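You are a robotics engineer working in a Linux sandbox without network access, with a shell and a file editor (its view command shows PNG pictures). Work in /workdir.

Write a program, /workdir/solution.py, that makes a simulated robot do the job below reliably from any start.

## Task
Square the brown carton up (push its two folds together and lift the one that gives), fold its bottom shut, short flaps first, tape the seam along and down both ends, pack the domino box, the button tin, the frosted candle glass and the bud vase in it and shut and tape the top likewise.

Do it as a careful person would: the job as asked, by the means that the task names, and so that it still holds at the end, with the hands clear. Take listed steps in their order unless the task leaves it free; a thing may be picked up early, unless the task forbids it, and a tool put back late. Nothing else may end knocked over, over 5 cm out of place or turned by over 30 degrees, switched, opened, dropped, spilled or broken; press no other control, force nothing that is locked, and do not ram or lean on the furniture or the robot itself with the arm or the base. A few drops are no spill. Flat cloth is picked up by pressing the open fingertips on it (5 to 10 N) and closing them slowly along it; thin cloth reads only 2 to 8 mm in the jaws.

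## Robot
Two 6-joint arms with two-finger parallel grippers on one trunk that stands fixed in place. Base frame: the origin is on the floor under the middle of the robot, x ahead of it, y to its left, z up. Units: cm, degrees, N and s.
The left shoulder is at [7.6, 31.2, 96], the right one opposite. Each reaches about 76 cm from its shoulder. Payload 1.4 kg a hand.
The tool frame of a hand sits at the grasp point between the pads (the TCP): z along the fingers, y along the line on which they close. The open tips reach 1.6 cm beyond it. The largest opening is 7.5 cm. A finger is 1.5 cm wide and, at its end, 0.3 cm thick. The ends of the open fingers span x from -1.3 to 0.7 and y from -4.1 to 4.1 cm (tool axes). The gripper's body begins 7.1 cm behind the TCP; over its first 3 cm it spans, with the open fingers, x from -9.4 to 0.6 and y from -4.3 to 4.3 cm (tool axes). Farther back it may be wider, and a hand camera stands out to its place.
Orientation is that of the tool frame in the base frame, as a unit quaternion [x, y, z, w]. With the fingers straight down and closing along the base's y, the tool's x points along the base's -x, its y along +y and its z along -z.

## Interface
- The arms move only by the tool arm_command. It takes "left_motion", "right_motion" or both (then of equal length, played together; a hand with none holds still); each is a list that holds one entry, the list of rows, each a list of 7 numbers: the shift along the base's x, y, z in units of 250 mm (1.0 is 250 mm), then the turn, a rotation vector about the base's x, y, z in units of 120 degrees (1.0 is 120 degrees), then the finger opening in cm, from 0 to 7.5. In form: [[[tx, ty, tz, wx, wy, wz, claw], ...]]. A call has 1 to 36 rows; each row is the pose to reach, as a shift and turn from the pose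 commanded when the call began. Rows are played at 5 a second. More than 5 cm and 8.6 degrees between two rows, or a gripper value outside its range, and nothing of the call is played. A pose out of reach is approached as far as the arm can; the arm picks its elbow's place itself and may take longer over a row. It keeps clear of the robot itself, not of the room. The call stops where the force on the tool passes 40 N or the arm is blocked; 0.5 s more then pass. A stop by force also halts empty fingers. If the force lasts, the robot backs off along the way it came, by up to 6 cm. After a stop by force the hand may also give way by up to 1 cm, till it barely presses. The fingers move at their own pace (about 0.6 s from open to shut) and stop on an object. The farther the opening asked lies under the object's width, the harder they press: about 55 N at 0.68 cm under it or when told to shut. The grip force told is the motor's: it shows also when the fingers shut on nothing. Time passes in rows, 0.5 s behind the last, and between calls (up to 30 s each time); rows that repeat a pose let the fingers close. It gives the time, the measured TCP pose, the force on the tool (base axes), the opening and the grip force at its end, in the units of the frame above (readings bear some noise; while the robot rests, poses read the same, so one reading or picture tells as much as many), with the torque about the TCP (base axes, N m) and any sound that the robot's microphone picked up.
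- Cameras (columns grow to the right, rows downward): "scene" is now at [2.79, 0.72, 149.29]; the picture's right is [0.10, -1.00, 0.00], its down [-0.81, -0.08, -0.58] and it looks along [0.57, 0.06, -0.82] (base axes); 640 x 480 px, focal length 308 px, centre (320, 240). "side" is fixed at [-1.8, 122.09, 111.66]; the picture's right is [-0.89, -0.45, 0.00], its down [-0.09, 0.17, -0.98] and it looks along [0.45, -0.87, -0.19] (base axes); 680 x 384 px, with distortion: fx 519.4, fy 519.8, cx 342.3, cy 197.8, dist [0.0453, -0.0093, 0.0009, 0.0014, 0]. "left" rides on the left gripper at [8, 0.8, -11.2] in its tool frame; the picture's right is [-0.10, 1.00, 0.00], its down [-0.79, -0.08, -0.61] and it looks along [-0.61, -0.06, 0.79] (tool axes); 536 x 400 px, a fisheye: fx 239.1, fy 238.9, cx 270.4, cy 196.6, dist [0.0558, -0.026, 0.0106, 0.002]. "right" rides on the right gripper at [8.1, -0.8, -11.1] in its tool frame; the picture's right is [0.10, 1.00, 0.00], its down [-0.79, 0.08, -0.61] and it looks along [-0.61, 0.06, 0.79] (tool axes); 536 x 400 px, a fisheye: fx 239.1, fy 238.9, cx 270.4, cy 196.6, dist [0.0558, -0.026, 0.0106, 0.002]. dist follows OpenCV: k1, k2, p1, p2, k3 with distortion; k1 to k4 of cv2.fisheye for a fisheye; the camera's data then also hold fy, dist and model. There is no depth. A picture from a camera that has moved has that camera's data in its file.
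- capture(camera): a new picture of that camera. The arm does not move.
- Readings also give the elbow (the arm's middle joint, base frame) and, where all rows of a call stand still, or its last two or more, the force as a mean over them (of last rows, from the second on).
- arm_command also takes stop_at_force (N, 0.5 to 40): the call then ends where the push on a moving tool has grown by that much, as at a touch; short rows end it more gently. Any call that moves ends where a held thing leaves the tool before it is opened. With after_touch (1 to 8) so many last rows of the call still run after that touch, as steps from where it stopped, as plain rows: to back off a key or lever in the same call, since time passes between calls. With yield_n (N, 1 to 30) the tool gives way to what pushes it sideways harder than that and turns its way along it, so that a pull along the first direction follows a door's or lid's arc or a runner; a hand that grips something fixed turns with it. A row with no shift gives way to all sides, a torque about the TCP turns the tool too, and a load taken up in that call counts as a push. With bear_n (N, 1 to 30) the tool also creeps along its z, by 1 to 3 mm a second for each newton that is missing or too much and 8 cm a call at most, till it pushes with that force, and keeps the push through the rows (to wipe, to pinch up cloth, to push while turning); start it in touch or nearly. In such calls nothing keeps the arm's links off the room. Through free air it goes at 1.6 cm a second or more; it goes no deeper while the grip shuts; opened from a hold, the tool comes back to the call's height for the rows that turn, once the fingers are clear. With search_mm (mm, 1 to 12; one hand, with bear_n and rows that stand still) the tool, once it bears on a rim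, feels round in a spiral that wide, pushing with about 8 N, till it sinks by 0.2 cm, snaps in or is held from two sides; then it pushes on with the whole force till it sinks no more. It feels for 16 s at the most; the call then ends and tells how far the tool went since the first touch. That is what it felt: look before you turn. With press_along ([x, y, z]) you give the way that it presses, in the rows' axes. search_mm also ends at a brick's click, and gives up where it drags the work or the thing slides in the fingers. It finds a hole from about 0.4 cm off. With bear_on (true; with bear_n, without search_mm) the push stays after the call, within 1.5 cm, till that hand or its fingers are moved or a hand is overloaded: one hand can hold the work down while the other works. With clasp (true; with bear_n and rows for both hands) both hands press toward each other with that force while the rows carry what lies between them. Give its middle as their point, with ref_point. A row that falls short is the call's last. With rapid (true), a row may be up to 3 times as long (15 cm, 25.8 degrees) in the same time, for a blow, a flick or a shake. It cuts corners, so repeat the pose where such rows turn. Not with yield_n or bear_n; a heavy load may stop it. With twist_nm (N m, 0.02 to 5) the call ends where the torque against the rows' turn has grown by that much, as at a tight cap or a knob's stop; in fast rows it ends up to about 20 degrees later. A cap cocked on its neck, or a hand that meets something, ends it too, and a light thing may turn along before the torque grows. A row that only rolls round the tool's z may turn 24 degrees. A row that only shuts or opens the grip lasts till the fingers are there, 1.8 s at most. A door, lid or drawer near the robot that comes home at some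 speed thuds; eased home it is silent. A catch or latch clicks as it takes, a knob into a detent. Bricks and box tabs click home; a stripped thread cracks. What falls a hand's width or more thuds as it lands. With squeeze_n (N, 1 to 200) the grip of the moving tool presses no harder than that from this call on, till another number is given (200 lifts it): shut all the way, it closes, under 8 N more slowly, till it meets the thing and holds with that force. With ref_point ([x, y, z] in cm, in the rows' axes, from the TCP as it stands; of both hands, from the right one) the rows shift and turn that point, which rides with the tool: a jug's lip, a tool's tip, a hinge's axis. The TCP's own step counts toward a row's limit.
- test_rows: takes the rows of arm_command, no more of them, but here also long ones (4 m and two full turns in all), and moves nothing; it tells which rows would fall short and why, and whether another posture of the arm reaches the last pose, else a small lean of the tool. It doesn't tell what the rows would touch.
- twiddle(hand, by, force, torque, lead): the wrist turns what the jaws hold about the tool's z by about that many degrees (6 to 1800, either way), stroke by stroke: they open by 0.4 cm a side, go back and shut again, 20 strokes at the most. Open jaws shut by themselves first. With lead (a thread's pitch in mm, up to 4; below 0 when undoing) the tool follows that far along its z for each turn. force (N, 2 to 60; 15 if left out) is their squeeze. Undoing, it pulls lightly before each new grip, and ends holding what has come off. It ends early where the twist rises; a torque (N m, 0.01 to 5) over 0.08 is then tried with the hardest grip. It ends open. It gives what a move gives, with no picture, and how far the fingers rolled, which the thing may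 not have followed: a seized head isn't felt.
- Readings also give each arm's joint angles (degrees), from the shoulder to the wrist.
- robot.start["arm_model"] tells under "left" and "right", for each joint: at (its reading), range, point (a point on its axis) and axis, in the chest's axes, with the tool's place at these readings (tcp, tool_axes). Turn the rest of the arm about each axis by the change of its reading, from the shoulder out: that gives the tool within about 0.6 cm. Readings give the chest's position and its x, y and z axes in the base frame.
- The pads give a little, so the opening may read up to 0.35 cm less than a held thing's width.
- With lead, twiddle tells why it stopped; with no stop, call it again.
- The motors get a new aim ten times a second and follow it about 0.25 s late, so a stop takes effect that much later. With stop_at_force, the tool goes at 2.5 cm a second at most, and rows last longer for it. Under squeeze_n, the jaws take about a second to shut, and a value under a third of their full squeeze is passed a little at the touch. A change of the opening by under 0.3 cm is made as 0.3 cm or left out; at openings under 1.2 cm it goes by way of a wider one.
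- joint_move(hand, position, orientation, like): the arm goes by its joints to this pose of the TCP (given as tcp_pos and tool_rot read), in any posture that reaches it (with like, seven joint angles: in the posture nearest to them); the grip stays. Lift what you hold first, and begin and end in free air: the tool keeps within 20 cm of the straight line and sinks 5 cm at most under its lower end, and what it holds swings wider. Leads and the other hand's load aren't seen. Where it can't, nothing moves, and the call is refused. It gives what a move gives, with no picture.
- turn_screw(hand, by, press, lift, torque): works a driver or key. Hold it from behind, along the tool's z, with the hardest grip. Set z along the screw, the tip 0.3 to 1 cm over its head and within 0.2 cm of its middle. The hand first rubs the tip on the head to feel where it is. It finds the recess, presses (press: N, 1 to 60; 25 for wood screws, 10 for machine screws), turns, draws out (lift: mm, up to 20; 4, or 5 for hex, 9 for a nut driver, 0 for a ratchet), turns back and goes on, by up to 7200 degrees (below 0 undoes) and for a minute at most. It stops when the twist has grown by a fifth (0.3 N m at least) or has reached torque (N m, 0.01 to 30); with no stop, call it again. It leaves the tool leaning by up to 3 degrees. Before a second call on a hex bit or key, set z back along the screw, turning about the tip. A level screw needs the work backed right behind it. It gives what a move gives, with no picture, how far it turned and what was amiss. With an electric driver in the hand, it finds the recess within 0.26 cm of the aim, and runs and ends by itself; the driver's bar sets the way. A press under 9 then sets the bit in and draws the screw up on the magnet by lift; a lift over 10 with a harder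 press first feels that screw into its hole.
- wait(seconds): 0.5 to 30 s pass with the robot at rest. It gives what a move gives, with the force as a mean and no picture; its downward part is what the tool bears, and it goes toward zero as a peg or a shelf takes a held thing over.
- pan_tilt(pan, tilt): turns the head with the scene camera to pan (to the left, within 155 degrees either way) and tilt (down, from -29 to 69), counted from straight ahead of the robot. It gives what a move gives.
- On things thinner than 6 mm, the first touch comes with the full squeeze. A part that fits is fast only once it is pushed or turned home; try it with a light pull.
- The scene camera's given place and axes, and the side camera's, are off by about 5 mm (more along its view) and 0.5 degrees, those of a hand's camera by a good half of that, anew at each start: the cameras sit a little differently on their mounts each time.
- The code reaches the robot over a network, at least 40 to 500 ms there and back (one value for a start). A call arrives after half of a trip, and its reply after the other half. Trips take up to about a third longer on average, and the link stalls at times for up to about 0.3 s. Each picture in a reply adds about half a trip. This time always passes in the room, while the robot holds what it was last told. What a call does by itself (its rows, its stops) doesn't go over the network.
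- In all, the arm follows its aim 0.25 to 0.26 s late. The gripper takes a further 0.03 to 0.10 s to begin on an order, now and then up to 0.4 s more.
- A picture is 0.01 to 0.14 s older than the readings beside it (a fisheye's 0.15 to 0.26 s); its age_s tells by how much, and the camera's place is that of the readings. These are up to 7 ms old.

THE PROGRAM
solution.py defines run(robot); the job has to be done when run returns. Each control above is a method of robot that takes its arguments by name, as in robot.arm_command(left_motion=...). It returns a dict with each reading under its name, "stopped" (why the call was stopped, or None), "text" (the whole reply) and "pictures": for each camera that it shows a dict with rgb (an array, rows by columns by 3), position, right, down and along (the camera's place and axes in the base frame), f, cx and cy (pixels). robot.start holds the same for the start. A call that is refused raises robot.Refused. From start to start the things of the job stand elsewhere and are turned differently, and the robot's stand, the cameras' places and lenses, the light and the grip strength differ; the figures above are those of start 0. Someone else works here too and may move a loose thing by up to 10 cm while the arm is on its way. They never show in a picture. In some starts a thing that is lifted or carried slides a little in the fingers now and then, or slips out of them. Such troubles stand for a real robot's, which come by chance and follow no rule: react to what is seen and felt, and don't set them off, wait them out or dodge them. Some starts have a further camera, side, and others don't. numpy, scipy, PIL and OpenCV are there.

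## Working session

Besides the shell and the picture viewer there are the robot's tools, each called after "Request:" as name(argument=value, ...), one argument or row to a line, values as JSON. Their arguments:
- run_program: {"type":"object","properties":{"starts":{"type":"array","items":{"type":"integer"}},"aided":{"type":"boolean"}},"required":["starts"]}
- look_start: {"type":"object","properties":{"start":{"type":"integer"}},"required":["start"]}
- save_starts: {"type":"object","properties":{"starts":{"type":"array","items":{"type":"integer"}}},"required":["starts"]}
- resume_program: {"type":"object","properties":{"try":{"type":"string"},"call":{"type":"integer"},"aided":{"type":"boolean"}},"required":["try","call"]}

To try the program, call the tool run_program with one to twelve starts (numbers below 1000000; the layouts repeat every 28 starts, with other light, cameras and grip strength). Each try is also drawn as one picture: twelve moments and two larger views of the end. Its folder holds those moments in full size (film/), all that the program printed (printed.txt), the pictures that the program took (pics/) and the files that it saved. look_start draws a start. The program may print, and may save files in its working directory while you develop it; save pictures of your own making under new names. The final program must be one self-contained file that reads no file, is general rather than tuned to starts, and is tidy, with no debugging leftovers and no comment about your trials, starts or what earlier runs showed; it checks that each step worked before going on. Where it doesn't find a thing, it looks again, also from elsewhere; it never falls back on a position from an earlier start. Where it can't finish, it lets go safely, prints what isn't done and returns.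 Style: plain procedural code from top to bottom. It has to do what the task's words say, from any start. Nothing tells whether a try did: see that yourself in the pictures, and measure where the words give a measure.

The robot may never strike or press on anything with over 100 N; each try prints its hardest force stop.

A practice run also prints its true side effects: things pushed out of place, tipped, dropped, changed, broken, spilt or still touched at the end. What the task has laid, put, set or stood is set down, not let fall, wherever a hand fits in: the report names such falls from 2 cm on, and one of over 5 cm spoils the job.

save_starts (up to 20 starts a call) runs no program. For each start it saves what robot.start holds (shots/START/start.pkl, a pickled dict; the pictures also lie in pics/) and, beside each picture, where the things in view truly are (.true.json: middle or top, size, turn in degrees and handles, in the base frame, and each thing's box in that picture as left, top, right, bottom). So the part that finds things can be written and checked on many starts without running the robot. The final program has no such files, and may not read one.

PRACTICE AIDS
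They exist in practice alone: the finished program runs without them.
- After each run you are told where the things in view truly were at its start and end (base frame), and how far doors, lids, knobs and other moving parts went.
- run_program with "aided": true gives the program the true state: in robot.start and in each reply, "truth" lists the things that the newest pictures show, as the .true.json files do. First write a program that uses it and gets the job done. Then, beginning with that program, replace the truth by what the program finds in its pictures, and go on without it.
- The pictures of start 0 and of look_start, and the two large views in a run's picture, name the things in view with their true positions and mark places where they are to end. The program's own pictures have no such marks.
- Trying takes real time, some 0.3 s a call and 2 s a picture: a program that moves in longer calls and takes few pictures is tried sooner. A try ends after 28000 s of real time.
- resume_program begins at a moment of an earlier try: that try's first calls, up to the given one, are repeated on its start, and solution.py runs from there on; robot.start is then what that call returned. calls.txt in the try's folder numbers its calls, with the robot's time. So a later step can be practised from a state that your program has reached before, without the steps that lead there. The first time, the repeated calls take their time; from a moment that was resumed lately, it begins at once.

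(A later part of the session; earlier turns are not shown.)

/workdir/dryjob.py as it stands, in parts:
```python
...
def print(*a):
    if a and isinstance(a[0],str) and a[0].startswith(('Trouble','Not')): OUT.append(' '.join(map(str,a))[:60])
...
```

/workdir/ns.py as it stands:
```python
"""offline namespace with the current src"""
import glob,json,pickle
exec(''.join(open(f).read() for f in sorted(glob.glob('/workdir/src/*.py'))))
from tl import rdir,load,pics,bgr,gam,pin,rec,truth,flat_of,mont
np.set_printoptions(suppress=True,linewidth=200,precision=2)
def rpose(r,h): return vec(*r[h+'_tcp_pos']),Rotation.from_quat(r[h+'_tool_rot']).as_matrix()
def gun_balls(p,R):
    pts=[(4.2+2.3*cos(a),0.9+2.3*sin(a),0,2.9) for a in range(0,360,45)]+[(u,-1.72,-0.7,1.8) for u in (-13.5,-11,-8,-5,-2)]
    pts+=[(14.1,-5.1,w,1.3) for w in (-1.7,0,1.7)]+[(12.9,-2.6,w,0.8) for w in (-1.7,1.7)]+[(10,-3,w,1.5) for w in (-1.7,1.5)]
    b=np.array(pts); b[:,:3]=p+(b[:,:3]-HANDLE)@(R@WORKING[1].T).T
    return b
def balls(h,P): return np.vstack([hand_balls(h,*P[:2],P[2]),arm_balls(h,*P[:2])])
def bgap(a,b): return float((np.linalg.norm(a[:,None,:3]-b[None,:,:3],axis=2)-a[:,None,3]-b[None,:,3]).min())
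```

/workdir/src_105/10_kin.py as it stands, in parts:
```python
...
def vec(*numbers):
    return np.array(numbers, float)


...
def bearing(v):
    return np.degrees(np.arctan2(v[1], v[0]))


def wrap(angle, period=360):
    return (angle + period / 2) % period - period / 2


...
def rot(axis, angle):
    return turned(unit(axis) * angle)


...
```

```bash
cd /workdir && cat src/32_vision.py; cat dev/main.py; cat build.py
```

```text
# ---------------------------------------------------------------- seeing

# Redness and blueness against the table's green, the least and the most brightness, and the spread of the hue.
COLOURS = {
    'card': (0.415, -0.12, -2.0, 1.2, 0.05), 'red': (1.1, 0.0, -1.5, 1.0, 0.15), 'blue': (-0.1, 0.55, -1.5, 0.8, 0.2),
    'orange': (0.65, -0.52, -1.2, 0.8, 0.13), 'grey': (0.19, 0.17, -0.45, 1.0, 0.04), 'beige': (0.21, 0.07, -0.2, 0.7, 0.04),
    'white': (0.24, 0.12, 0.55, 2.0, 0.08),
}
GREEN = {}      # the table's colour in each camera
OFFSET = np.zeros(3)    # what is to be added to places seen by the scene camera to get the arms' places


def project(pic, points):
    """The pixels at which a picture shows these points."""
    x, y, z = np.moveaxis((points - pic['position']) @ pic['axes'], -1, 0)
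    if pic.get('model') == 'fisheye':
        r = np.hypot(x, y) + 1e-9
        a = np.minimum(np.arctan2(r, z), 1.6)
        scale = a * np.polyval([*pic['dist'][3::-1], 1], a * a) / r
    else:
        scale = 1 / np.maximum(z, 1e-3)
    return np.stack([pic['cx'] + pic['f'] * x * scale, pic['cy'] + pic['f'] * y * scale], -1)


def read_picture(camera, pic):
    """Adds to a picture each pixel's redness, blueness and brightness against the table's."""
    logs = np.log(cv2.GaussianBlur(pic['rgb'].astype(np.float32), (0, 0), 0.7) + 4)
    red, green, blue = np.moveaxis(logs, -1, 0)
    table = (red - green < -0.08) & (np.abs(blue - green + 0.15) < 0.2) & (green > 3.5)
    if table.sum() > 4000 or camera not in GREEN:
        GREEN[camera] = np.median(logs[table], axis=0) if table.any() else np.log(vec(76, 92, 79))
    red, green, blue = np.moveaxis(logs - GREEN[camera].astype(np.float32), -1, 0)
    return dict(pic, tints=np.dstack([red - green, blue - green, (red + green + blue) / 3, np.ones_like(red)]),
                cx=pic['cx'] - 0.5, cy=pic['cy'] - 0.5,
                axes=np.column_stack([pic['right'], pic['down'], pic['along']]),
                position=vec(*pic['position']) + OFFSET * (camera == 'scene'))


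def picture(camera):
    return read_picture(camera, call('capture', camera=camera)['pictures'][camera])


def likeness(tints, colour):
    """For each pixel: 1 where it has the colour, -1 where it shows the table, 0 where it shows something else."""
    u, v, dim, bright, spread = COLOURS[colour]
    redness, blueness, light, free = np.moveaxis(tints, -1, 0)
    part = (redness * u + blueness * v) / (u * u + v * v)
    astray = np.hypot(redness - np.clip(part, -0.3, 1.35) * u, blueness - np.clip(part, -0.3, 1.35) * v)
    fits = np.clip(2 - astray / np.maximum(spread * part, 0.06), 0, 1) * np.where(part < 0.5, light < 0.4, (light > dim) & (light < bright))
    return np.clip(4 * part - 2, -1, 1) * fits * free


def from_above(pic, image, level, step=1.0):
    """The image laid on a level over the table, with the place of each of its cells."""
    places = np.stack([*np.mgrid[14:100:step, -78:64:step], np.full(np.mgrid[14:100:step, -78:64:step][0].shape, level)], -1)
    pixels = project(pic, places).astype(np.float32)
    return cv2.remap(image.astype(np.float32), pixels[..., 0], pixels[..., 1], cv2.INTER_LINEAR), places


def zoomed(pic, points, margin, size):
    """The part of a picture that shows these points and a margin around them, enlarged to a given size."""
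    pixels = project(pic, np.vstack([points + margin * way for way in (X, -X, Y, -Y)]))
    low, high = np.maximum(pixels.min(0), -50), np.minimum(pixels.max(0), 700)
    scale = size / max((high - low).max(), 10)
    shape = np.maximum((high - low) * scale, 4).astype(int)
    tints = cv2.warpAffine(pic['tints'], np.column_stack([np.eye(2), -low]) * scale, tuple(shape.tolist()))
    return dict(pic, tints=tints, f=pic['f'] * scale, cx=(pic['cx'] - low[0]) * scale, cy=(pic['cy'] - low[1]) * scale)


def paint(pic, parts):
    """An image that holds in each pixel the number of the last of these convex parts that covers it."""
    labels = np.zeros(pic['tints'].shape[:2], np.uint8)
    for number, points in enumerate(parts, 1):
        hull = cv2.convexHull(np.clip(project(pic, points) * 16, -1e6, 1e6).astype(np.int32))
        cv2.fillConvexPoly(labels, hull, number, shift=4)
    return labels


def climb(worth, start, steps, rounds=4):
    """Changes numbers by ever smaller steps for as long as their worth grows."""
    best, value = np.array(start, float), worth(start)
    for level in range(rounds):
        for _ in range(8):
            before = value
            for change in np.diag(steps)[np.nonzero(steps)] / 2 ** level:
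                for trial in (best + change, best - change):
                    new = worth(trial)
                    if new > value:
                        best, value = trial, new
                        break
            if value == before:
                break
    return best, value


def brick(size, middle):
    return np.array(list(itertools.product((-0.5, 0.5), repeat=3))) * size + middle


def rounded(*rings, middle=(0, 0)):
    """Points on level rings (radius, height)."""
    return np.array([(middle[0] + r * cos(a), middle[1] + r * sin(a), z) for r, z in rings for a in range(0, 360, 20)])


def shape_of(name):
    """The coloured convex parts of a thing, as it stands on the table."""
    length, width, height = SIZE[name]
    if name == 'tape gun':
        return [('red', brick((12.6, 2.0, 3.6), (-9.0, -1.75, 2.9))), ('orange', rounded((5.3, 0.6), (5.3, 5.4), middle=(3.5, 0.8))),
                ('red', rounded((3.4, 5.6), middle=(3.5, 0.8)))]
    if name == 'bud vase':
        return [('orange', rounded((1.7, 0), (2.4, 1.5), (2.4, 3.0), (1.3, 5.0))), ('orange', rounded((1.2, 5.0), (1.4, 7.1)))]
    if name == 'frosted candle glass':
        return [('grey', rounded((2.2, 0.6), (2.75, 6.6)))]
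    if name == 'leaflet':
        return [('white', brick((0, width, height), (0, 0, height / 2)) @ rot(Y, 30).T)]
    if 'shaker' in name:
        return [('beige', np.vstack([rounded((1.6, 0.3), (2.2, height - 0.4), middle=(end * (length / 2 - 1.7), 0)) for end in (1, -1)]))]
    return [('red' if name == 'domino box' else 'blue', brick(SIZE[name], (0, 0, height / 2)))]


def placed(shape, x, y, turn):
    return [points @ rot(Z, turn).T + vec(x, y, TABLE) for _, points in shape]


def parts_of(name):
    return placed(shape_of(name), *WORLD[name][0][:2], WORLD[name][1]) if name in WORLD else []


def spill(like, inside):
    """How much of a colour shows just outside an outline."""
    rim = ndimage.binary_dilation(inside, iterations=8) & ~ndimage.binary_dilation(inside, iterations=3)
    return np.maximum(like, 0)[rim].sum() / max(rim.sum(), 1)


def fit_thing(pic, name, place, reach=4.0):
    """Fits a thing's outline near a place. Gives how well it shows there (1 at best), and its place."""
    shape = shape_of(name)
    start = vec(*place[0][:2], place[1])
    view = zoomed(pic, np.vstack(placed(shape, *start)), reach, 150)
    maps = [likeness(view['tints'], colour) for colour, _ in shape]

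    def worth(numbers):
        labels = paint(view, placed(shape, *numbers))
        return sum(like[labels == number].sum() for number, like in enumerate(maps, 1))
    steps = vec(1.6, 1.6, 0 if is_round(name) else 12)
    best, value = climb(worth, start, steps, 5)
    inside = paint(view, placed(shape, *best)) > 0
    return value / max(inside.sum(), 200) - spill(np.max(maps, axis=0), inside), (best[:2], best[2])


def find_thing(pic, name):
    """Tries the likeliest spots on the table for a thing. Gives how well it shows at the best one, and its place."""
    colour, points = shape_of(name)[name == 'tape gun']
    middle = points.mean(0)
    like, places = from_above(pic, likeness(pic['tints'], colour), TABLE + middle[2])
    blur = min(SIZE[name][1] / 3, 8)
    blobs = ndimage.gaussian_filter(np.maximum(like, 0), blur) - ndimage.gaussian_filter(np.maximum(like, 0), 2 * blur)
    peaks = (blobs == ndimage.maximum_filter(blobs, 5)) & (inside_table(np.moveaxis(places, -1, 0)) > -1)
    turns = [0] if is_round(name) or name == 'leaflet' else range(0, 360 if name == 'tape gun' else 180, 45)
    found = [fit_thing(pic, name, WORLD[name])] if name in WORLD else []
    if not found or found[0][0] < 0.65:
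        for spot in places[peaks][np.argsort(-blobs[peaks])[:3]]:
            found += [fit_thing(pic, name, (spot - rot(Z, turn) @ middle, turn), reach=6) for turn in turns]
    return max(found, key=lambda one: one[0], default=(0, None))


def claim(pic, parts):
    """Marks the pixels of something that has been found, so that they count for nothing else."""
    pic['tints'][ndimage.binary_dilation(paint(pic, parts) > 0), 3] = 0


def find_edges(pic):
    green, places = from_above(pic, np.hypot(pic['tints'][..., 0], pic['tints'][..., 1]) < 0.1, TABLE, 0.5)
    top = places[ndimage.binary_opening(green > 0.5, iterations=2)]
    if len(top) < 4000:
        raise Trouble('the table is not to be seen')
    EDGES.update(near=np.percentile(top[:, 0], 0.3), right=np.percentile(top[:, 1], 0.2), left=np.percentile(top[:, 1], 99.8))


def carton_panels(numbers):
    """The corners of the carton's walls and flaps, and its middle, for x, y, turn, shear and four flap angles."""
    x, y, turn, shear, *flaps = numbers
    across, along = 7.67 * vec(cos(shear), sin(shear), 0), 11.17 * Y
    panels = []
    for middle, half, height, angle in zip((across, -across, along, -along), (along, along, across, across), (5.1, 5.1, 4.7, 4.7), flaps):
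        out = unit(np.cross(half, Z))
        out *= np.sign(out @ middle)
        middle, narrow = middle + 0.17 * out, half - 0.2 * unit(half)
        low, high = middle - height * Z, middle + height * Z
        rim = high + 7.5 * (cos(angle) * Z - sin(angle) * out)
        foot = low - 7.5 * (out if CARTON['shut'] else Z)
        panels += [(low - half, low + half, high + half, high - half), (high - narrow, high + narrow, rim + narrow, rim - narrow),
                   (low - narrow, low + narrow, foot + narrow, foot - narrow)]
    panels = np.array(panels) @ (rot(Z, turn) @ CARTON['stance']).T
    mid = vec(x, y, TABLE - panels[..., 2].min())
    return panels + mid, mid


def carton_numbers():
    return vec(*CARTON['mid'][:2], CARTON['turn'], CARTON['shear'], *CARTON['flaps'])


def fit_carton(pic, start):
    """Fits the carton's outline and the edges between its panels.

    Gives how much of the picture that explains, how well it shows (1 at best), and its numbers."""
    view = zoomed(pic, carton_panels(start)[0].reshape(-1, 3), 6, 260)
    card, tape = likeness(view['tints'], 'card'), likeness(view['tints'], 'orange')
    like = np.where(tape > 0, np.maximum(tape, card), card)
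    behind = paint(view, parts_of('leaflet')) > 0
    like[behind] -= np.maximum(likeness(view['tints'], 'white'), 0)[behind] + 0.2 * (like[behind] <= 0)
    weight, light = np.maximum(card, 0), np.clip(view['tints'][..., 2], -0.3, 0.7)
    layers = [(like - 6 * weight * light ** 2).ravel(), weight.ravel(), (weight * light).ravel()]

    def labels(numbers):
        panels = carton_panels(numbers)[0]
        middles = panels.mean(1)
        return paint(view, panels[np.argsort(middles[:, 2] - np.linalg.norm(middles - pic['position'], axis=1))])

    def worth(numbers):
        each = labels(numbers).ravel()
        gain, area, total = (np.bincount(each, layer, 13)[1:] for layer in layers)
        unlikely = 5 * np.abs((numbers - start)[3:]).sum() + 50 * np.maximum(numbers[4:] - 98, 0).sum()
        return gain.sum() + 6 * (total ** 2 / (area + 1e-3)).sum() - unlikely
    locked = abs(CARTON['shear']) > 80 or CARTON['shut'] or max(CARTON['flaps'][2:]) > 70
    best = climb(worth, start, vec(2, 2, 6, 0, 0, 0, 0, 0), 2)[0]
    best, value = climb(worth, best, vec(1, 1, 3, 0 if locked else 6, *[12 * CARTON['stance'][2, 2]] * 4), 5)
    inside = labels(best) > 0
    shows = like[inside].sum() / max(np.abs(like[inside]).sum(), 0.7 * inside.sum(), 200) - 2 * spill(like * ~behind, inside)
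    return value * (pic['f'] / view['f']) ** 2, shows, best


def keep_carton(numbers):
    panels, mid = carton_panels(numbers)
    CARTON.update(mid=mid, turn=numbers[2], shear=numbers[3], flaps=list(numbers[4:]))
    corners = (panels.reshape(-1, 3) - mid) @ rot(Z, numbers[2])
    WORLD['carton'] = (mid + rot(Z, numbers[2]) @ (corners.max(0) + corners.min(0)) / 2, numbers[2])
    SIZE['carton'] = tuple(np.ptp(corners, axis=0))
    return mid, rot(Z, numbers[2])


def expect(**changes):
    """Notes what the next step is to make of the carton."""
    GUESSES.append(dict(GUESSES[-1] if GUESSES else CARTON, **changes))


def see_carton():
    """Looks whether the carton is as it was or as expected, if need be farther around. Gives its middle and its axes."""
    pic, guesses, fits = picture('scene'), GUESSES + [dict(CARTON)], []
    for off in sorted(itertools.product((0, -7, 7), (0, -7, 7), (0, -25, 25)), key=np.count_nonzero):
        for guess in guesses:
            CARTON.update(guess)
            fits.append((*fit_carton(pic, carton_numbers() + vec(*off, 0, 0, 0, 0, 0)), guess))
        _, shows, numbers, guess = max(fits, key=lambda fit: fit[0])
        if shows > 0.85:
            break
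    if shows < 0.65:
        CARTON.update(guesses[-1])
        raise Trouble('the carton is not to be made out')
    CARTON.update(guess)
    GUESSES.clear()
    return keep_carton(numbers)


def find_flat(pic):
    """Finds the flat carton. Its bottom flaps are those that leave the short wall on the left in the upper layer."""
    like, places = from_above(pic, likeness(pic['tints'], 'card'), TABLE + 0.7, 0.5)
    patches = ndimage.label(ndimage.binary_opening(like > 0.3, iterations=3) & (inside_table(np.moveaxis(places, -1, 0)) > -2)
                            & (places[..., 0] < EDGES['near'] + 60))[0]
    if not patches.any():
        return False
    middle, size, turn = cv2.minAreaRect(places[patches == np.bincount(patches.ravel())[1:].argmax() + 1][:, :2].astype(np.float32))
    CARTON.update(stance=LYING, shut=False, shear=-FLAT, flaps=[0, 0, 0, 0])
    _, shows, best = fit_carton(pic, vec(*middle, wrap(turn + 90 * (size[0] > size[1]), 180), -FLAT, 0, 0, 0, 0))
    mid, A = keep_carton(best)
    spots = mid + 0.3 * Z + np.arange(-11, 11.1, 0.5)[:, None, None] * A[:, 0] + np.arange(-6, 6.01, 0.1)[:, None] * A[:, 1]
    pixels = project(pic, spots).astype(np.float32)
    light = cv2.remap(pic['tints'][..., 2], pixels[..., 0], pixels[..., 1], cv2.INTER_LINEAR).mean(0)
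    groove = (light[:-14] + light[14:]) / 2 - light[7:-7]
    if groove[:40].max() > groove[-40:].max():
        keep_carton(best + vec(0, 0, wrap(best[2] + 180) - best[2], 0, 0, 0, 0, 0))
    print('flat', shows, groove[:40].max() * 100, groove[-40:].max() * 100)
    if shows < 0.7:
        CARTON.clear()
    return bool(CARTON)


def look():
    """Finds all that stands on the table. Gives the names of the things that show well."""
    pic, shown = picture('scene'), []
    if not PLACES or not EDGES:
        find_edges(pic)
    for name in ('leaflet', 'carton', 'tape gun', 'domino box', 'button tin', 'bud vase', 'tall shaker', 'short shaker', 'frosted candle glass'):
        if name == 'carton':
            if CARTON or find_flat(pic):
                claim(pic, carton_panels(carton_numbers())[0])
                shown.append(name)
        elif name not in PACKED:
            shows, place = find_thing(pic, name)
            if shows > (0.35 if name == 'leaflet' else 0.45):
                WORLD[name] = (place[0], 0 if is_round(name) else place[1])
                claim(pic, parts_of(name))
                shown.append(name)
    return shown


def look_for(*names):
    """Looks till these things show well, also with the head turned and the hands drawn farther back."""
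    for pan, out in ((0, 0), (15, 7), (-15, 7)):
        if out:
            move(**{hand: (vec(30 - out, 42 * SIDE[hand], 108), leaning(X, 10), AIM[hand][2]) for hand in SIDE})
            call('pan_tilt', pan=pan, tilt=55)
        missing = set(names) - set(look())
        if out:
            call('pan_tilt', pan=0, tilt=55)
        if not missing:
            return
    raise Trouble('not found: ' + ', '.join(missing))


def finger_astray(pic, hand):
    """How far the scene camera sees the tip of a hand's nearer finger from where the arm's readings put it."""
    p, R = pose(hand)
    side, half = -np.sign(R[0, 1]), opening(hand) / 2
    edge = ((0.6, 0.8, 0.3), (-0.8, 0.8, 0.3), (-2.3, -0.8, 0.75), (-7.0, -5.6, 2.0), (0.6, -5.6, 2.0))
    finger = p + np.array([(x, side * (half + y), z) for x, z, thick in edge for y in (0, thick)]) @ R.T
    window = p + R @ vec(0, side * half, 0.8) + rounded((2.4, 0))
    view = zoomed(pic, window, 3, 200)
    redness, blueness, light, _ = np.moveaxis(view['tints'], -1, 0)
    dim = np.min([(-0.17 - light) * 6, (blueness + 0.06) * 25, (redness - 0.07) * 25], axis=0)
    grey = np.clip(np.maximum((blueness - 0.08) * 15, dim), -1, 1)

    def worth(off):
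        near, inside = (paint(view, [part + vec(*off, 0)]) > 0 for part in (window, finger))
        return (grey[near & inside].sum() - np.maximum(grey, 0)[near & ~inside].sum()) / max((near & inside).sum(), 50)
    return max((climb(worth, start, vec(0.5, 0.5)) for start in itertools.product((-1.2, 0, 1.2), (-1, 0, 1))), key=lambda found: found[1])


def calibrate():
    """Shows the scene camera both hands' fingertips, to learn how far off it sees things."""
    middle = vec(*PLACES['folding'], TABLE + 13)
    ways = {hand: tips_at(hand, middle + 8 * SIDE[hand] * Y, leaning(-SIDE[hand] * Y, 42), 5) for hand in SIDE}
    move(**{hand: swing(hand, (ways[hand][0] + 9 * Z, *ways[hand][1:])) + [ways[hand]] for hand in SIDE})
    pic = picture('scene')
    found = [off for off, shows in (finger_astray(pic, hand) for hand in SIDE) if shows > 0.5]
    print('calibrate', *[finger_astray(pic, hand) for hand in SIDE])
    OFFSET[:2] -= np.sum(found, axis=0) / (len(found) + 0.3)
    move(**{hand: shifted(hand, 9 * Z) for hand in SIDE})
    rest('left', 'right')


run = guarded(run)
"""build.py main.py [run call]: solution.py = src + hooks + dev overrides + main; build.py final: src alone."""
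import sys, glob, pickle, base64, os
src = ''.join(open(f).read() for f in sorted(glob.glob('/workdir/src/*.py')))
if sys.argv[1] != 'final':
    res = None
    if len(sys.argv) > 2:
        d = '/workdir/runs/' + sys.argv[2]
        d = d if os.path.isdir(d) else sorted(glob.glob(d + '*'))[0]
        f = open(d + '/rec.pkl', 'rb'); hit = None
        while True:
            try: e = pickle.load(f)
            except EOFError: break
            if e['n'] == int(sys.argv[3]): hit = e
        assert hit, 'no such call'
        res = base64.b64encode(pickle.dumps({k: hit[k] for k in ('n', 'aim', 'truth', 'state') if k in hit})).decode()
    src += open('/workdir/dev/hooks.py').read() + '\nRESUME = %r\n' % res + ''.join(open(f).read() for f in os.environ.get('EXTRA', '').split()) + open(sys.argv[1]).read()
open('/workdir/solution.py', 'w').write(src)
compile(src, 'solution.py', 'exec')
```

```bash
cd /workdir && grep -v '^#' runs/107_start31/log.txt | awk '/MARK 17/,/MARK 19/' | cut -c1-220 | head -120; cat ev.py | head -80
```

```text
MARK 17 pack bud vase 359 t=635
    see 7692/0.98 (1) [43.5 -5.6 79.1] turn 6.9 shear -2.0 flaps [4.0, 1.0, 11.0, 2.0] ERR [ 0.3 -0.3 -0.2] 0.7 max 0.9
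     wall 88.5 bot - - 90 - top 1 - -2 -0
    look vase [-0.0, 0.2]; glass [-0.2, 0.6]; tall [0.1, -0.3] -2; short [0.0, -0.5] -3; gun [0.3, 0.4] 1
pack hold [(2.37, 'right', (-10, 48, 0.0, 0, 0))]
hand sees bud vase 8.4 [ 3.  -0.3] 0.0
width bud vase 27.6
    bud vase c=[66.9, -32.2, 77.7] y=-133.0 t=1
     wall 88.5 bot 90 90 90 90 top 1 1 -2 -0 [43.2 -5.4 79.2] 6.8
    bud vase c=[44.6, -0.2, 97.0] y=-26.0 t=10
     wall 88.5 bot 90 90 90 90 top 1 1 -2 -0 [43.2 -5.4 79.2] 6.8
    bud vase c=[46.1, 2.8, 82.9] y=-26.0 t=11
     wall 88.5 bot 90 90 90 90 top 1 1 -2 -0 [43.2 -5.3 79.2] 7.1
    bud vase c=[46.6, 3.6, 81.7] y=-28.0 t=13
IN 
Trouble: the bud vase does not go down to the bottom of the carton
MARK 17 pack bud vase 379 t=676
    see 7685/0.98 (1) [43.6 -5.6 79.1] turn 6.9 shear -2.0 flaps [4.0, 2.0, 11.0, 2.0] ERR [ 0.4 -0.3 -0.2] 0.7 max 1.0
     wall 88.5 bot - - 90 - top 1 - -2 -0
    look vase [-0.0, 0.3]; glass [-0.2, 0.6]; tall [0.1, -0.3] -2; short [0.0, -0.5] -0; gun [0.2, 0.4] 1
pack hold [(2.37, 'right', (50, 48, 0.0, 0, 0))]
hand sees bud vase 7.7 [1.4 0.7] 0.0
width bud vase 27.2
    bud vase c=[66.0, -31.7, 77.7] y=-129.0 t=2
     wall 88.5 bot 90 90 90 90 top 1 1 -2 -0 [43.2 -5.3 79.2] 6.7
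    bud vase c=[44.5, -0.1, 97.3] y=-81.0 t=11
     wall 88.5 bot 90 90 90 90 top 1 1 -2 -0 [43.2 -5.3 79.2] 6.7
    bud vase c=[46.1, 2.7, 83.1] y=-82.0 t=11
     wall 88.5 bot 90 90 90 90 top 1 1 -2 -0 [43.2 -5.3 79.2] 6.7
    bud vase c=[47.1, 3.8, 81.8] y=-83.0 t=15
IN 
Trouble: the bud vase does not go down to the bottom of the carton
MARK 17 pack bud vase 399 t=716
    see 7705/0.98 (1) [43.6 -5.6 79.1] turn 6.9 shear -2.0 flaps [4.0, 2.0, 11.0, 2.0] ERR [ 0.4 -0.4 -0.2] 0.6 max 1.0
     wall 88.5 bot - - 90 - top 1 - -2 -0
    look vase [0.1, 0.2]; glass [-0.2, 0.6]; tall [0.1, -0.3] -2; short [0.0, -0.5] -2; gun [0.3, 0.4] 1
pack hold [(2.37, 'right', (50, 48, 0.0, 0, 0))]
hand sees bud vase 7.8 [1.4 0.9] 0.0
width bud vase 27.6
    bud vase c=[65.3, -32.7, 77.7] y=-130.0 t=2
     wall 88.5 bot 90 90 90 90 top 1 1 -2 -0 [43.2 -5.2 79.2] 7.1
    bud vase c=[44.5, 0.1, 96.9] y=-82.0 t=10
     wall 88.5 bot 90 90 90 90 top 1 1 -2 -0 [43.2 -5.2 79.2] 7.1
    bud vase c=[46.1, 2.9, 82.8] y=-83.0 t=10
     wall 88.5 bot 90 90 90 90 top 1 1 -2 -0 [43.6 -5.  79.2] 7.1
    bud vase c=[47.4, 4.2, 81.7] y=-83.0 t=14
IN 
Trouble: the bud vase does not go down to the bottom of the carton
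MARK 17 pack bud vase 419 t=756
    see 7705/0.98 (1) [44.1 -5.2 79.1] turn 8.8 shear -2.0 flaps [4.0, 2.0, 14.0, 2.0] ERR [ 0.6 -0.4 -0.2] 2.2 max 1.1
     wall 88.5 bot - - 90 - top 1 - -2 -0
    look vase [0.1, 0.2]; glass [-0.1, 0.6]; tall [0.1, -0.3] -2; short [0.0, -0.5] -1; gun [0.2, 0.4] 1
pack hold [(2.37, 'right', (50, 48, 0.0, 0, 0))]
hand sees bud vase 7.7 [1.2 0.7] 0.0
width bud vase 27.6
    bud vase c=[65.0, -33.7, 77.7] y=-129.0 t=1
     wall 88.5 bot 90 90 90 90 top 1 1 -2 -0 [43.6 -5.  79.2] 7.1
    bud vase c=[45.0, 0.6, 97.0] y=-80.0 t=10
     wall 88.5 bot 90 90 90 90 top 1 1 -2 -0 [43.6 -5.  79.2] 7.1
    bud vase c=[46.4, 3.4, 83.0] y=-80.0 t=11
     wall 88.5 bot 90 90 90 90 top 1 1 -2 -0 [43.6 -5.  79.2] 7.1
    bud vase c=[46.5, 3.7, 78.6] y=-80.0 t=12
     wall 88.5 bot 90 90 90 90 top 1 1 -2 -0 [43.6 -5.  79.2] 7.1
    bud vase c=[47.6, 4.0, 78.4] y=-75.0 t=0
MARK 17 pack bud vase 434 t=786
    see 7692/0.98 (1) [44.1 -5.2 79.1] turn 8.4 shear -2.0 flaps [4.0, 3.0, 14.0, 2.0] ERR [ 0.5 -0.4 -0.2] 1.6 max 1.1
     wall 88.5 bot - - - - top 1 - -2 -0
MARK 18 pack frosted candle glass 435 t=786
    see 7710/0.98 (1) [44.1 -5.2 79.1] turn 8.8 shear -2.0 flaps [4.0, 4.0, 14.0, 2.0] ERR [ 0.5 -0.4 -0.2] 2.0 max 1.1
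     wall 88.5 bot - - - - top 1 - -2 -0
    look glass [-0.2, 0.6]; tall [0.1, -0.3] -2; short [0.0, -0.5] -2; gun [0.3, 0.4] 1
pack hold [(2.4, 'right', (20, 45, 0.0, 0, 0))]
hand sees frosted candle glass 6.0 [ 1.1 -0.3] 0.0
width frosted candle glass 50.6
    frosted candle glass c=[64.9, -49.4, 77.2] y=-166.0 t=1
     wall 88.5 bot 90 90 90 90 top 1 1 -2 -0 [43.6 -5.  79.2] 7.1
    frosted candle glass c=[41.8, -0.2, 95.9] y=-83.0 t=15
     wall 88.5 bot 90 90 90 90 top 1 1 -2 -0 [43.6 -5.  79.2] 7.1
    frosted candle glass c=[40.4, 0.7, 82.3] y=-84.0 t=14
     wall 88.5 bot 90 90 90 90 top 1 0 -1 -0 [43.7 -5.5 79.2] 8.2
    frosted candle glass c=[40.8, 1.3, 78.6] y=-84.0 t=13
     wall 88.5 bot 90 90 90 90 top 1 1 -1 -0 [43.7 -5.5 79.2] 8.2
    frosted candle glass c=[40.1, 1.3, 77.9] y=-84.0 t=0
MARK 18 pack frosted candle glass 450 t=816
    see 7645/0.98 (1) [44.1 -5.8 79.1] turn 9.8 shear -2.0 flaps [3.0, 4.0, 14.0, 2.0] ERR [ 0.5 -0.4 -0.2] 2.1 max 1.1
     wall 88.5 bot - - 90 - top 1 - -1 -0
MARK 19 shut_short_flaps  451 t=816
import ns,re; from ns import *
def caps(run,cam='scene'):
    d=rdir(run)
    nums=[int(m.group(1)) for m in re.finditer(r'#(\d+) capture '+cam,open(d+'/log.txt').read())]
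    fs=[f for f in pics(run,cam) if '/000_' not in f][-len(nums):] if nums else []
    R={}
    for e in rec(run): R.setdefault(e['n'],e)
    return [(n,f,R[n]) for n,f in zip(nums,fs)]
def draw(raw,p,best,size=300):
    P=carton_panels(best)[0]; q=project(p,P.reshape(-1,3)); c=(q.min(0)+q.max(0))/2; h=max(np.ptp(q,axis=0))/2+14; k=size/2/h
    a=cv2.warpAffine(gam(bgr(raw['rgb']),0.75),np.column_stack([np.eye(2),h-c])*k,(size,size),flags=cv2.INTER_CUBIC)
    m=P.mean(1); v=dict(p,tints=a,f=p['f']*k,cx=(p['cx']-c[0]+h)*k,cy=(p['cy']-c[1]+h)*k)
    lab=paint(v,P[np.argsort(m[:,2]-np.linalg.norm(m-p['position'],axis=1))])
    a[:-1,:-1][(lab[1:,:-1]!=lab[:-1,:-1])|(lab[:-1,1:]!=lab[:-1,:-1])]=(255,0,0)
    return a
def restore(e):
    for k,v in e['state'].items():
        if k in('PACKED','OFFSET','GUESSES'): getattr(ns,k)[:]=v
        elif hasattr(ns,k): getattr(ns,k).clear(); getattr(ns,k).update(v)
    for c in [CARTON]+GUESSES:
        if c: c['stance']=next(s for s in (LYING,STANDING,ON_END) if np.allclose(s,c['stance']))
```

```bash
cd /workdir && cat dev/hooks.py
```

```text
# ================================================================ development hooks (not in the final program)
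import json, pickle, traceback
np.set_printoptions(suppress=True, linewidth=250, precision=1)
DEV = {'n': 0, 'truth': {}, 'fresh': {}}
_log = open('log.txt', 'w')
_print = print


def print(*a):
    _log.write(' '.join(('%.1f' % x) if isinstance(x, (float, np.floating)) else str(x) for x in a) + '\n')
    _log.flush()


def _note(r):
    if r.get('truth') is not None:
        DEV['fresh'] = {t['name']: t for t in r['truth']}
        DEV['truth'].update(DEV['fresh'])


_STATE = ('AIM', 'SENT', 'HEADING', 'LAG', 'WORLD', 'LOAD', 'EDGES', 'CARTON', 'PLACES', 'PACKED', 'GREEN', 'OFFSET', 'SIZE', 'TRIED', 'TAKEN', 'GUESSES', 'STEP')
STEP = {'done': 0, 'at': 0}
_call = call


def _keep():
    with open('rec.pkl', 'ab') as f:
        pickle.dump({'n': DEV['n'], 'aim': AIM, 'r': {k: v for k, v in LINK['reply'].items() if k != 'pictures'}, 'truth': DEV['truth'], 'fresh': list(DEV['fresh']),
                     'state': {k: globals()[k] for k in _STATE if k in globals()}}, f)


def call(name, **kw):
    r = _call(name, **kw)
    DEV['n'] += 1
    _note(r)
    if name == 'arm_command':
        s = '#%d t=%.0f' % (DEV['n'], r['time'])
        for h in SIDE:
            if h + '_motion' in kw:
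                p, R = pose(h)
                s += ' | %s %s e%s r%s F%s g%.2f' % (h[0].upper(), p, p - AIM[h][0], rotvec(R @ AIM[h][1].T).round(0), felt(h).round(0), opening(h))
        extra = [l[:150] for l in r['text'].split('\n') if not l.startswith(('left_', 'right_', 'time', 'chest', 'head', 'left joints', 'right joints', 'stop'))]
        print(s, (r['stopped'] or '')[:90], extra or '')
    else:
        print('#%d %s %s' % (DEV['n'], name, kw.get('camera', '')))
        _keep()
    return r


_move = move


def move(*a, **kw):
    try:
        return _move(*a, **kw)
    finally:
        _keep()


def mark(tag):
    print('MARK', tag, DEV['n'], 't=%.0f' % LINK['reply']['time'])
    _keep()


def angles(tag=''):
    T = DEV['fresh']
    if not T:
        return
    f = lambda n: '%.0f' % T['brown carton ' + n]['now'] if 'brown carton ' + n in T else '-'
    w = [('%.1f' % (T[n]['now'] if 'back' not in n else 180 - T[n]['now'])) for n in T if 'wall' in n][:1]
    b = true_box() if 'brown carton' in T and 'brown carton back wall' in T else None
    if not w:
        return
    print('   ', tag, 'wall', *w, 'bot', *[f(s + ' bottom flap') for s in ('front', 'back', 'left', 'right')], *(['top'] + [f(s + ' top flap') for s in ('front', 'back', 'left', 'right')] if CARTON.get('shut') else []),
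          *([b[0], b[1]] if b else []))


def true_box(near=0):
    T = DEV['truth']
    if 'brown carton back wall' not in T or 'brown carton' not in T:
        return None
    a, b = vec(*T['brown carton']['centre']), vec(*T['brown carton back wall']['centre'])
    return (a + b) / 2, near + wrap(bearing(b - a) - near, 180)


def tell(*names):
    for n, t in sorted(DEV['truth'].items()):
        if any(k in n + '$' for k in names):
            print('   ', n, *[('%s=%s' % (k[0], t[k])) for k in ('centre', 'yaw', 'tilt', 'now') if k in t])


def snap(camera):
    return call('capture', camera=camera)['pictures'][camera]


def dev_begin(robot):
    begin(robot)
    _note(robot.start)
    if RESUME:
        import base64
        e = pickle.loads(base64.b64decode(RESUME))
        DEV['n'] = e['n']
        DEV['truth'] = {**e['truth'], **DEV['truth']}
        if 'state' in e:
            for k, v in e['state'].items():
                if k in ('PACKED', 'OFFSET', 'GUESSES'):
                    globals()[k][:] = v
                elif k in globals():
                    globals()[k].update(v)
        STEP['at'] = 0
        for c in [CARTON] + GUESSES:
            if c:
                c['stance'] = next(s for s in (LYING, STANDING, ON_END) if np.allclose(s, c['stance']))
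        for h in SIDE:
            LOAD[h] = LOAD[h] if LOAD[h][0] else EMPTY


def wall(n):
    return vec(*DEV['truth']['brown carton' + n]['centre'])


def body():
    T = DEV['truth']
    if not all('brown carton' + n in T for n in ('', ' back wall', ' left wall', ' right wall')):
        return
    m = (wall('') + wall(' back wall')) / 2
    y = unit(wall(' back wall') - wall(''))
    fresh = [n for n in ('left', 'right') if 'brown carton %s wall' % n in DEV['fresh']]
    x = unit(m - wall(' left wall')) if 'right' not in fresh else unit(wall(' right wall') - m)
    print('    body', m, 'long', x.round(2).tolist(), 'across', y.round(2).tolist())


def roll_log(step, at, trim, words):
    print('ROLL', np.round(step, 1), '->', at, 'trim', trim, [words] if words else '')


_look = look


def look():
    shown = _look()
    T, out = DEV['fresh'], []
    for n in list(THINGS) + ['tall shaker', 'short shaker', 'tape gun']:
        t = T.get(n) or T.get('red ' + n)
        if n not in PACKED:
            e = '?' if not t or n not in WORLD else '%s%s' % ((WORLD[n][0][:2] - vec(*t['centre'][:2])).round(1).tolist(), '' if is_round(n) else ' %.0f' % wrap(WORLD[n][1] - t['yaw'], 360 if 'gun' in n else 180))
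            out.append('%s%s %s' % (n.split()[0 if 'shaker' in n else -1], '' if n in shown else ' UNSEEN', e))
    print('    look', '; '.join(out))
    return shown


_see_carton = see_carton
_fit_carton = fit_carton


def fit_carton(*a, **k):
    r = _fit_carton(*a, **k)
    DEV.setdefault('fits', []).append(r)
    return r


def see_carton():
    DEV['fits'] = []
    try:
        return _see_carton()
    finally:
        b = carton_error()
        print('    see', *['%.0f/%.2f' % f[:2] for f in DEV['fits'][:3]], '(%d)' % len(DEV['fits']), vec(*CARTON['mid']), 'turn', CARTON['turn'], 'shear', CARTON['shear'], 'flaps', np.round(CARTON['flaps']).tolist(),
              *(['ERR', *b] if b else []))
        if b:
            angles()


def carton_error():
    P = np.array([t['centre'] for n, t in DEV['fresh'].items() if 'carton' in n and 'inside' not in n])
    if len(P) < 3:
        return None
    M = carton_panels(carton_numbers())[0].mean(1)
    Q = M[np.linalg.norm(P[:, None] - M, axis=2).argmin(1)]
    p, q = (P - P.mean(0))[:, :2], (Q - Q.mean(0))[:, :2]
    return (Q - P).mean(0), np.degrees(np.arctan2((p[:, 0] * q[:, 1] - p[:, 1] * q[:, 0]).sum(), (p * q).sum())), 'max', np.linalg.norm(Q - P, axis=1).max()


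_insist = insist


def insist(tries, step, *a):
    STEP['at'] += 1
    if STEP['at'] <= STEP['done']:
        return True
    if STEP['at'] > DEV.get('last', 99):
        raise SystemError('stop')
    def logged(*a):
        mark('%d %s %s' % (STEP['at'], step.__name__, a[0] if a and isinstance(a[0], str) else ''))
        try:
            return step(*a)
        except Trouble as t:
            _print('%s t=%.0f: %s' % (step.__name__, LINK['reply']['time'], str(t)[:70]))
            print('IN', ' '.join('%s:%d' % (f.name, f.lineno) for f in traceback.extract_tb(t.__traceback__)[1:-2]))
            raise
    ok = _insist(tries, logged, *a)
    if ok:
        STEP['done'] = STEP['at']
    else:
        _print('GAVE UP', step.__name__)
    return ok


def guarded(job):
    def run(robot):
        try:
            job(robot)
        except Exception:
            print(traceback.format_exc())
            _print(traceback.format_exc().split('\n')[-2][-150:])
        finally:
            print('END', DEV['n'], 't=%.0f' % LINK['reply']['time'])
    return run
```

```bash
cd /workdir && cat > packed.py <<'EOF'
from ev import *
import sys,glob,os
for d in sorted(glob.glob('runs/*_start*')):
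    run=os.path.basename(d)
    if int(run.split('_')[0])<int(sys.argv[1]): continue
    try: R=list(rec(run))
    except Exception as ex: continue
    last=None
    for e in R:
        P=e.get('state',{}).get('PACKED',[])
        T=e['truth']
        if len(P)!=last and P and 'brown carton back wall' in T:
            last=len(P)
            # a few calls later
            e2=[x for x in R if x['n']>=e['n']+3][:1] or [e]
            T=e2[0]['truth']
            a,b=vec(*T['brown carton']['centre']),vec(*T['brown carton back wall']['centre'])
            m=(a+b)/2; t=wrap(bearing(b-a),180); A=rot(Z,t)
            print(run,e['n'],'carton',m.round(1),round(t,1),'est',(e['state']['CARTON']['mid']-m).round(1)[:2],*[f"| {n.split()[-1]} {(A.T@(vec(*T[k]['centre'])-m)).round(1)} {wrap(T[k]['yaw']-t-90,180):.0f}" for n in P for k in T if k.endswith(n)])
EOF
./py packed.py 80 2>&1 | cut -c1-260
```

```text
102_start30 381 carton [42.8 -5.1 79.2] 4.9 est [0.4 0.9] | box [ 3.6  1.3 -2.8] -4
102_start30 396 carton [42.8 -5.2 79.2] 4.9 est [0.4 0.2] | box [ 4.   1.4 -2.8] 0 | tin [-3.3 -0.4 -2.8] 4
102_start30 411 carton [42.8 -5.2 79.2] 4.9 est [0.5 0.1] | box [ 4.   0.6 -2.8] -1 | tin [-3.3 -0.3 -2.8] 4 | vase [ 5.2  8.6 -0.8] -82
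102_start30 432 carton [42.8 -5.2 79.2] 4.9 est [0.5 0.2] | box [ 4.   0.6 -2.8] -1 | tin [-3.3 -0.3 -2.8] 4 | vase [ 5.2  8.6 -0.8] -82 | glass [-2.1  7.  -1.3] -72
107_start31 339 carton [43.2 -5.4 79.2] 6.7 est [-0.2  0.8] | box [ 3.9  1.4 -2.8] -10
107_start31 355 carton [43.2 -5.4 79.2] 6.8 est [ 0.2 -0.2] | box [ 4.5  1.5 -2.8] -4 | tin [-2.8  0.6 -3. ] 0
107_start31 431 carton [43.6 -5.  79.2] 7.1 est [ 0.4 -0.2] | box [ 4.3  0.3 -2.8] -3 | tin [-2.9  0.7 -3. ] 1 | vase [ 5.   8.4 -0.8] 8
107_start31 447 carton [43.7 -5.5 79.2] 8.2 est [0.4 0.3] | box [ 4.4  0.3 -2.8] -3 | tin [-2.9  0.5 -3. ] -0 | vase [ 5.   8.5 -0.8] 8 | glass [-2.6  7.2 -1.3] -2
```

```bash
cd /workdir && for r in 107_start31 102_start30; do grep -v '^#' runs/$r/log.txt | awk '/MARK 15/,/MARK 17/' | cut -c1-200 | head -42; done
```

```text
MARK 15 pack domino box 327 t=575
    see 8661/0.99 (1) [42.9 -4.6 79.1] turn 0.8 shear -2.0 flaps [4.0, -1.0, 2.0, 3.0] ERR [ 0.3 -0.3 -0.2] 1.2 max 1.0
     wall 88.5 bot - - 90 - top 1 - -0 1
    look box [-0.0, -0.4] 1; tin [-0.2, -0.3] -2; vase [-0.0, 0.2]; glass [-0.2, 0.6]; tall [0.1, -0.3] -2; short [0.0, -0.5] -0; gun [0.3, 0.5] 1
pack hold [(np.float64(1.7296962478342908), 'left', (180, 24, 4.2, 0, 0))]
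hand sees domino box 4.8 [0.2 0.8] -0.8
width domino box 47.5
    domino box c=[43.4, 42.7, 75.7] y=173.0 t=0
     wall 88.5 bot 90 90 90 - top 1 1 -0 1 [42.7 -4.2 79.2] 0.4
    domino box c=[45.2, -6.3, 94.2] y=88.0 t=13
     wall 88.5 bot 90 90 90 90 top 1 1 -2 0 [42.9 -5.3 79.2] 6.7
    domino box c=[46.9, -3.5, 80.6] y=88.0 t=12
     wall 88.5 bot 90 90 90 90 top 1 1 -2 0 [43.  -5.3 79.2] 6.0
    domino box c=[47.0, -3.5, 76.9] y=88.0 t=12
     wall 88.5 bot 90 90 90 90 top 1 1 -1 -0 [43.1 -5.4 79.2] 6.7
    domino box c=[46.9, -3.5, 76.4] y=87.0 t=0
MARK 15 pack domino box 342 t=605
    see 7730/0.98 (1) [43.4 -5.6 79.1] turn 7.3 shear -2.0 flaps [4.0, -1.0, 11.0, 2.0] ERR [ 0.4 -0.3 -0.2] 1.3 max 0.9
     wall 88.5 bot - - 90 - top 1 - -1 -0
MARK 16 pack button tin 343 t=605
    see 7754/0.98 (1) [43.4 -5.6 79.1] turn 7.1 shear -2.0 flaps [4.0, -1.0, 11.0, 2.0] ERR [ 0.3 -0.3 -0.2] 1.1 max 0.9
     wall 88.5 bot - - 90 - top 1 - -1 -0
    look tin [-0.2, -0.3] 2; vase [-0.0, 0.2]; glass [-0.2, 0.6]; tall [0.1, -0.3] -2; short [0.0, -0.5] -0; gun [0.4, 0.4] 1
pack hold [(np.float64(1.7315915356480385), 'left', (180, 20, 3.2, 0, 0))]
hand sees button tin 5.8 [0.4 0. ] 0.8
width button tin 50.8
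    button tin c=[54.7, 30.5, 75.7] y=125.0 t=0
     wall 88.5 bot 90 90 90 90 top 1 1 -1 -0 [43.1 -5.4 79.2] 6.7
    button tin c=[42.6, -7.7, 91.9] y=98.0 t=26
     wall 88.5 bot 90 90 90 90 top 1 1 -1 -0 [43.1 -5.4 79.2] 6.7
    button tin c=[40.4, -4.7, 80.0] y=95.0 t=12
     wall 88.5 bot 90 90 90 90 top 1 1 -1 -0 [43.2 -5.3 79.2] 7.1
    button tin c=[40.2, -5.0, 76.8] y=95.0 t=13
     wall 88.5 bot 90 90 90 90 top 1 1 -2 -0 [43.2 -5.4 79.2] 6.8
    button tin c=[40.3, -5.1, 76.3] y=97.0 t=3
MARK 16 pack button tin 358 t=635
    see 7693/0.98 (1) [43.6 -5.6 79.1] turn 7.7 shear -2.0 flaps [4.0, -1.0, 11.0, 2.0] ERR [ 0.4 -0.3 -0.2] 1.5 max 1.0
     wall 88.5 bot - - 90 - top 1 - -2 -0
MARK 17 pack bud vase 359 t=635
MARK 15 pack domino box 369 t=662
    see 8206/0.97 (1) [43.1 -4.1 79.1] turn 0.0 shear -2.0 flaps [2.0, -2.0, 2.0, 2.0] ERR [ 0.5 -0.1 -0.1] 0.1 max 0.7
     wall 89.2 bot - - - - top 1 - -1 1
    look box [0.8, 0.1] 0; tin [0.2, 0.0] 8; vase [0.5, -0.3]; glass [0.4, -0.1]; tall [0.7, 0.2] -4; short [0.7, 0.2] 1; gun [0.2, 0.3] -1
pack hold [(np.float64(1.7296962478342908), 'left', (180, 24, 4.2, 0, 0))]
hand sees domino box 4.1 [-1.3  0. ] -1.5
width domino box 49.0
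    domino box c=[57.1, 43.1, 75.7] y=169.0 t=0
     wall 89.2 bot 90 90 90 - top 1 0 -1 1 [42.5 -3.9 79.2] 0.0
    domino box c=[44.3, -6.0, 95.5] y=89.0 t=12
     wall 89.2 bot 90 90 90 90 top 1 0 -1 - [42.4 -4.8 79.2] 2.6
    domino box c=[46.3, -3.2, 81.4] y=90.0 t=12
     wall 89.2 bot 90 90 90 90 top 1 0 -1 - [42.6 -4.8 79.2] 2.2
    domino box c=[46.6, -3.4, 77.0] y=89.0 t=13
     wall 89.2 bot 90 90 90 - top 1 0 -1 -0 [42.8 -5.1 79.2] 4.9
    domino box c=[46.2, -3.5, 76.4] y=91.0 t=0
MARK 15 pack domino box 383 t=692
    see 7321/0.86 (1) [43.2 -5.  79.1] turn 5.2 shear -2.0 flaps [1.0, -4.0, 1.0, -1.0] ERR [ 0.4  0.1 -0.1] 0.8 max 0.8
     wall 89.2 bot - - 90 - top 1 - -1 -0
MARK 16 pack button tin 384 t=692
    see 7330/0.86 (1) [43.2 -4.9 79.1] turn 5.2 shear -2.0 flaps [2.0, -4.0, 1.0, -2.0] ERR [ 0.5  0.1 -0.1] 0.8 max 0.9
     wall 89.2 bot - - 90 - top 1 - -1 -0
    look tin [0.2, 0.0] 8; vase [0.5, -0.3]; glass [0.4, -0.1]; tall [0.7, 0.2] -8; short [0.7, 0.2] -0; gun [0.2, 0.3] -1
pack hold [(np.float64(0.9315915356480384), 'left', (0, 20, 3.2, -12, 0))]
hand sees button tin 6.4 [-0.1  0. ] -7.5
width button tin 51.7
    button tin c=[57.3, 28.4, 75.7] y=150.0 t=0
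     wall 89.2 bot 90 90 90 - top 1 0 -1 -0 [42.8 -5.1 79.2] 4.9
    button tin c=[41.9, -8.1, 93.5] y=99.0 t=25
     wall 89.2 bot 90 90 90 90 top 1 0 -1 - [42.8 -5.1 79.2] 4.9
    button tin c=[39.9, -5.3, 81.6] y=98.0 t=11
     wall 89.2 bot 90 90 90 90 top 1 0 -1 - [42.8 -5.1 79.2] 4.9
    button tin c=[39.7, -5.6, 77.2] y=98.0 t=12
     wall 89.2 bot 90 90 90 - top 1 0 -1 -0 [42.9 -5.2 79.2] 4.9
    button tin c=[39.6, -5.8, 76.4] y=99.0 t=0
MARK 16 pack button tin 398 t=721
    see 7280/0.86 (1) [43.4 -5.1 79.1] turn 5.2 shear -2.0 flaps [2.0, -4.0, 10.0, -2.0] ERR [ 0.5 -0.  -0.2] 0.3 max 0.8
     wall 89.2 bot - - 90 - top 1 - -1 -0
MARK 17 pack bud vase 399 t=721
```

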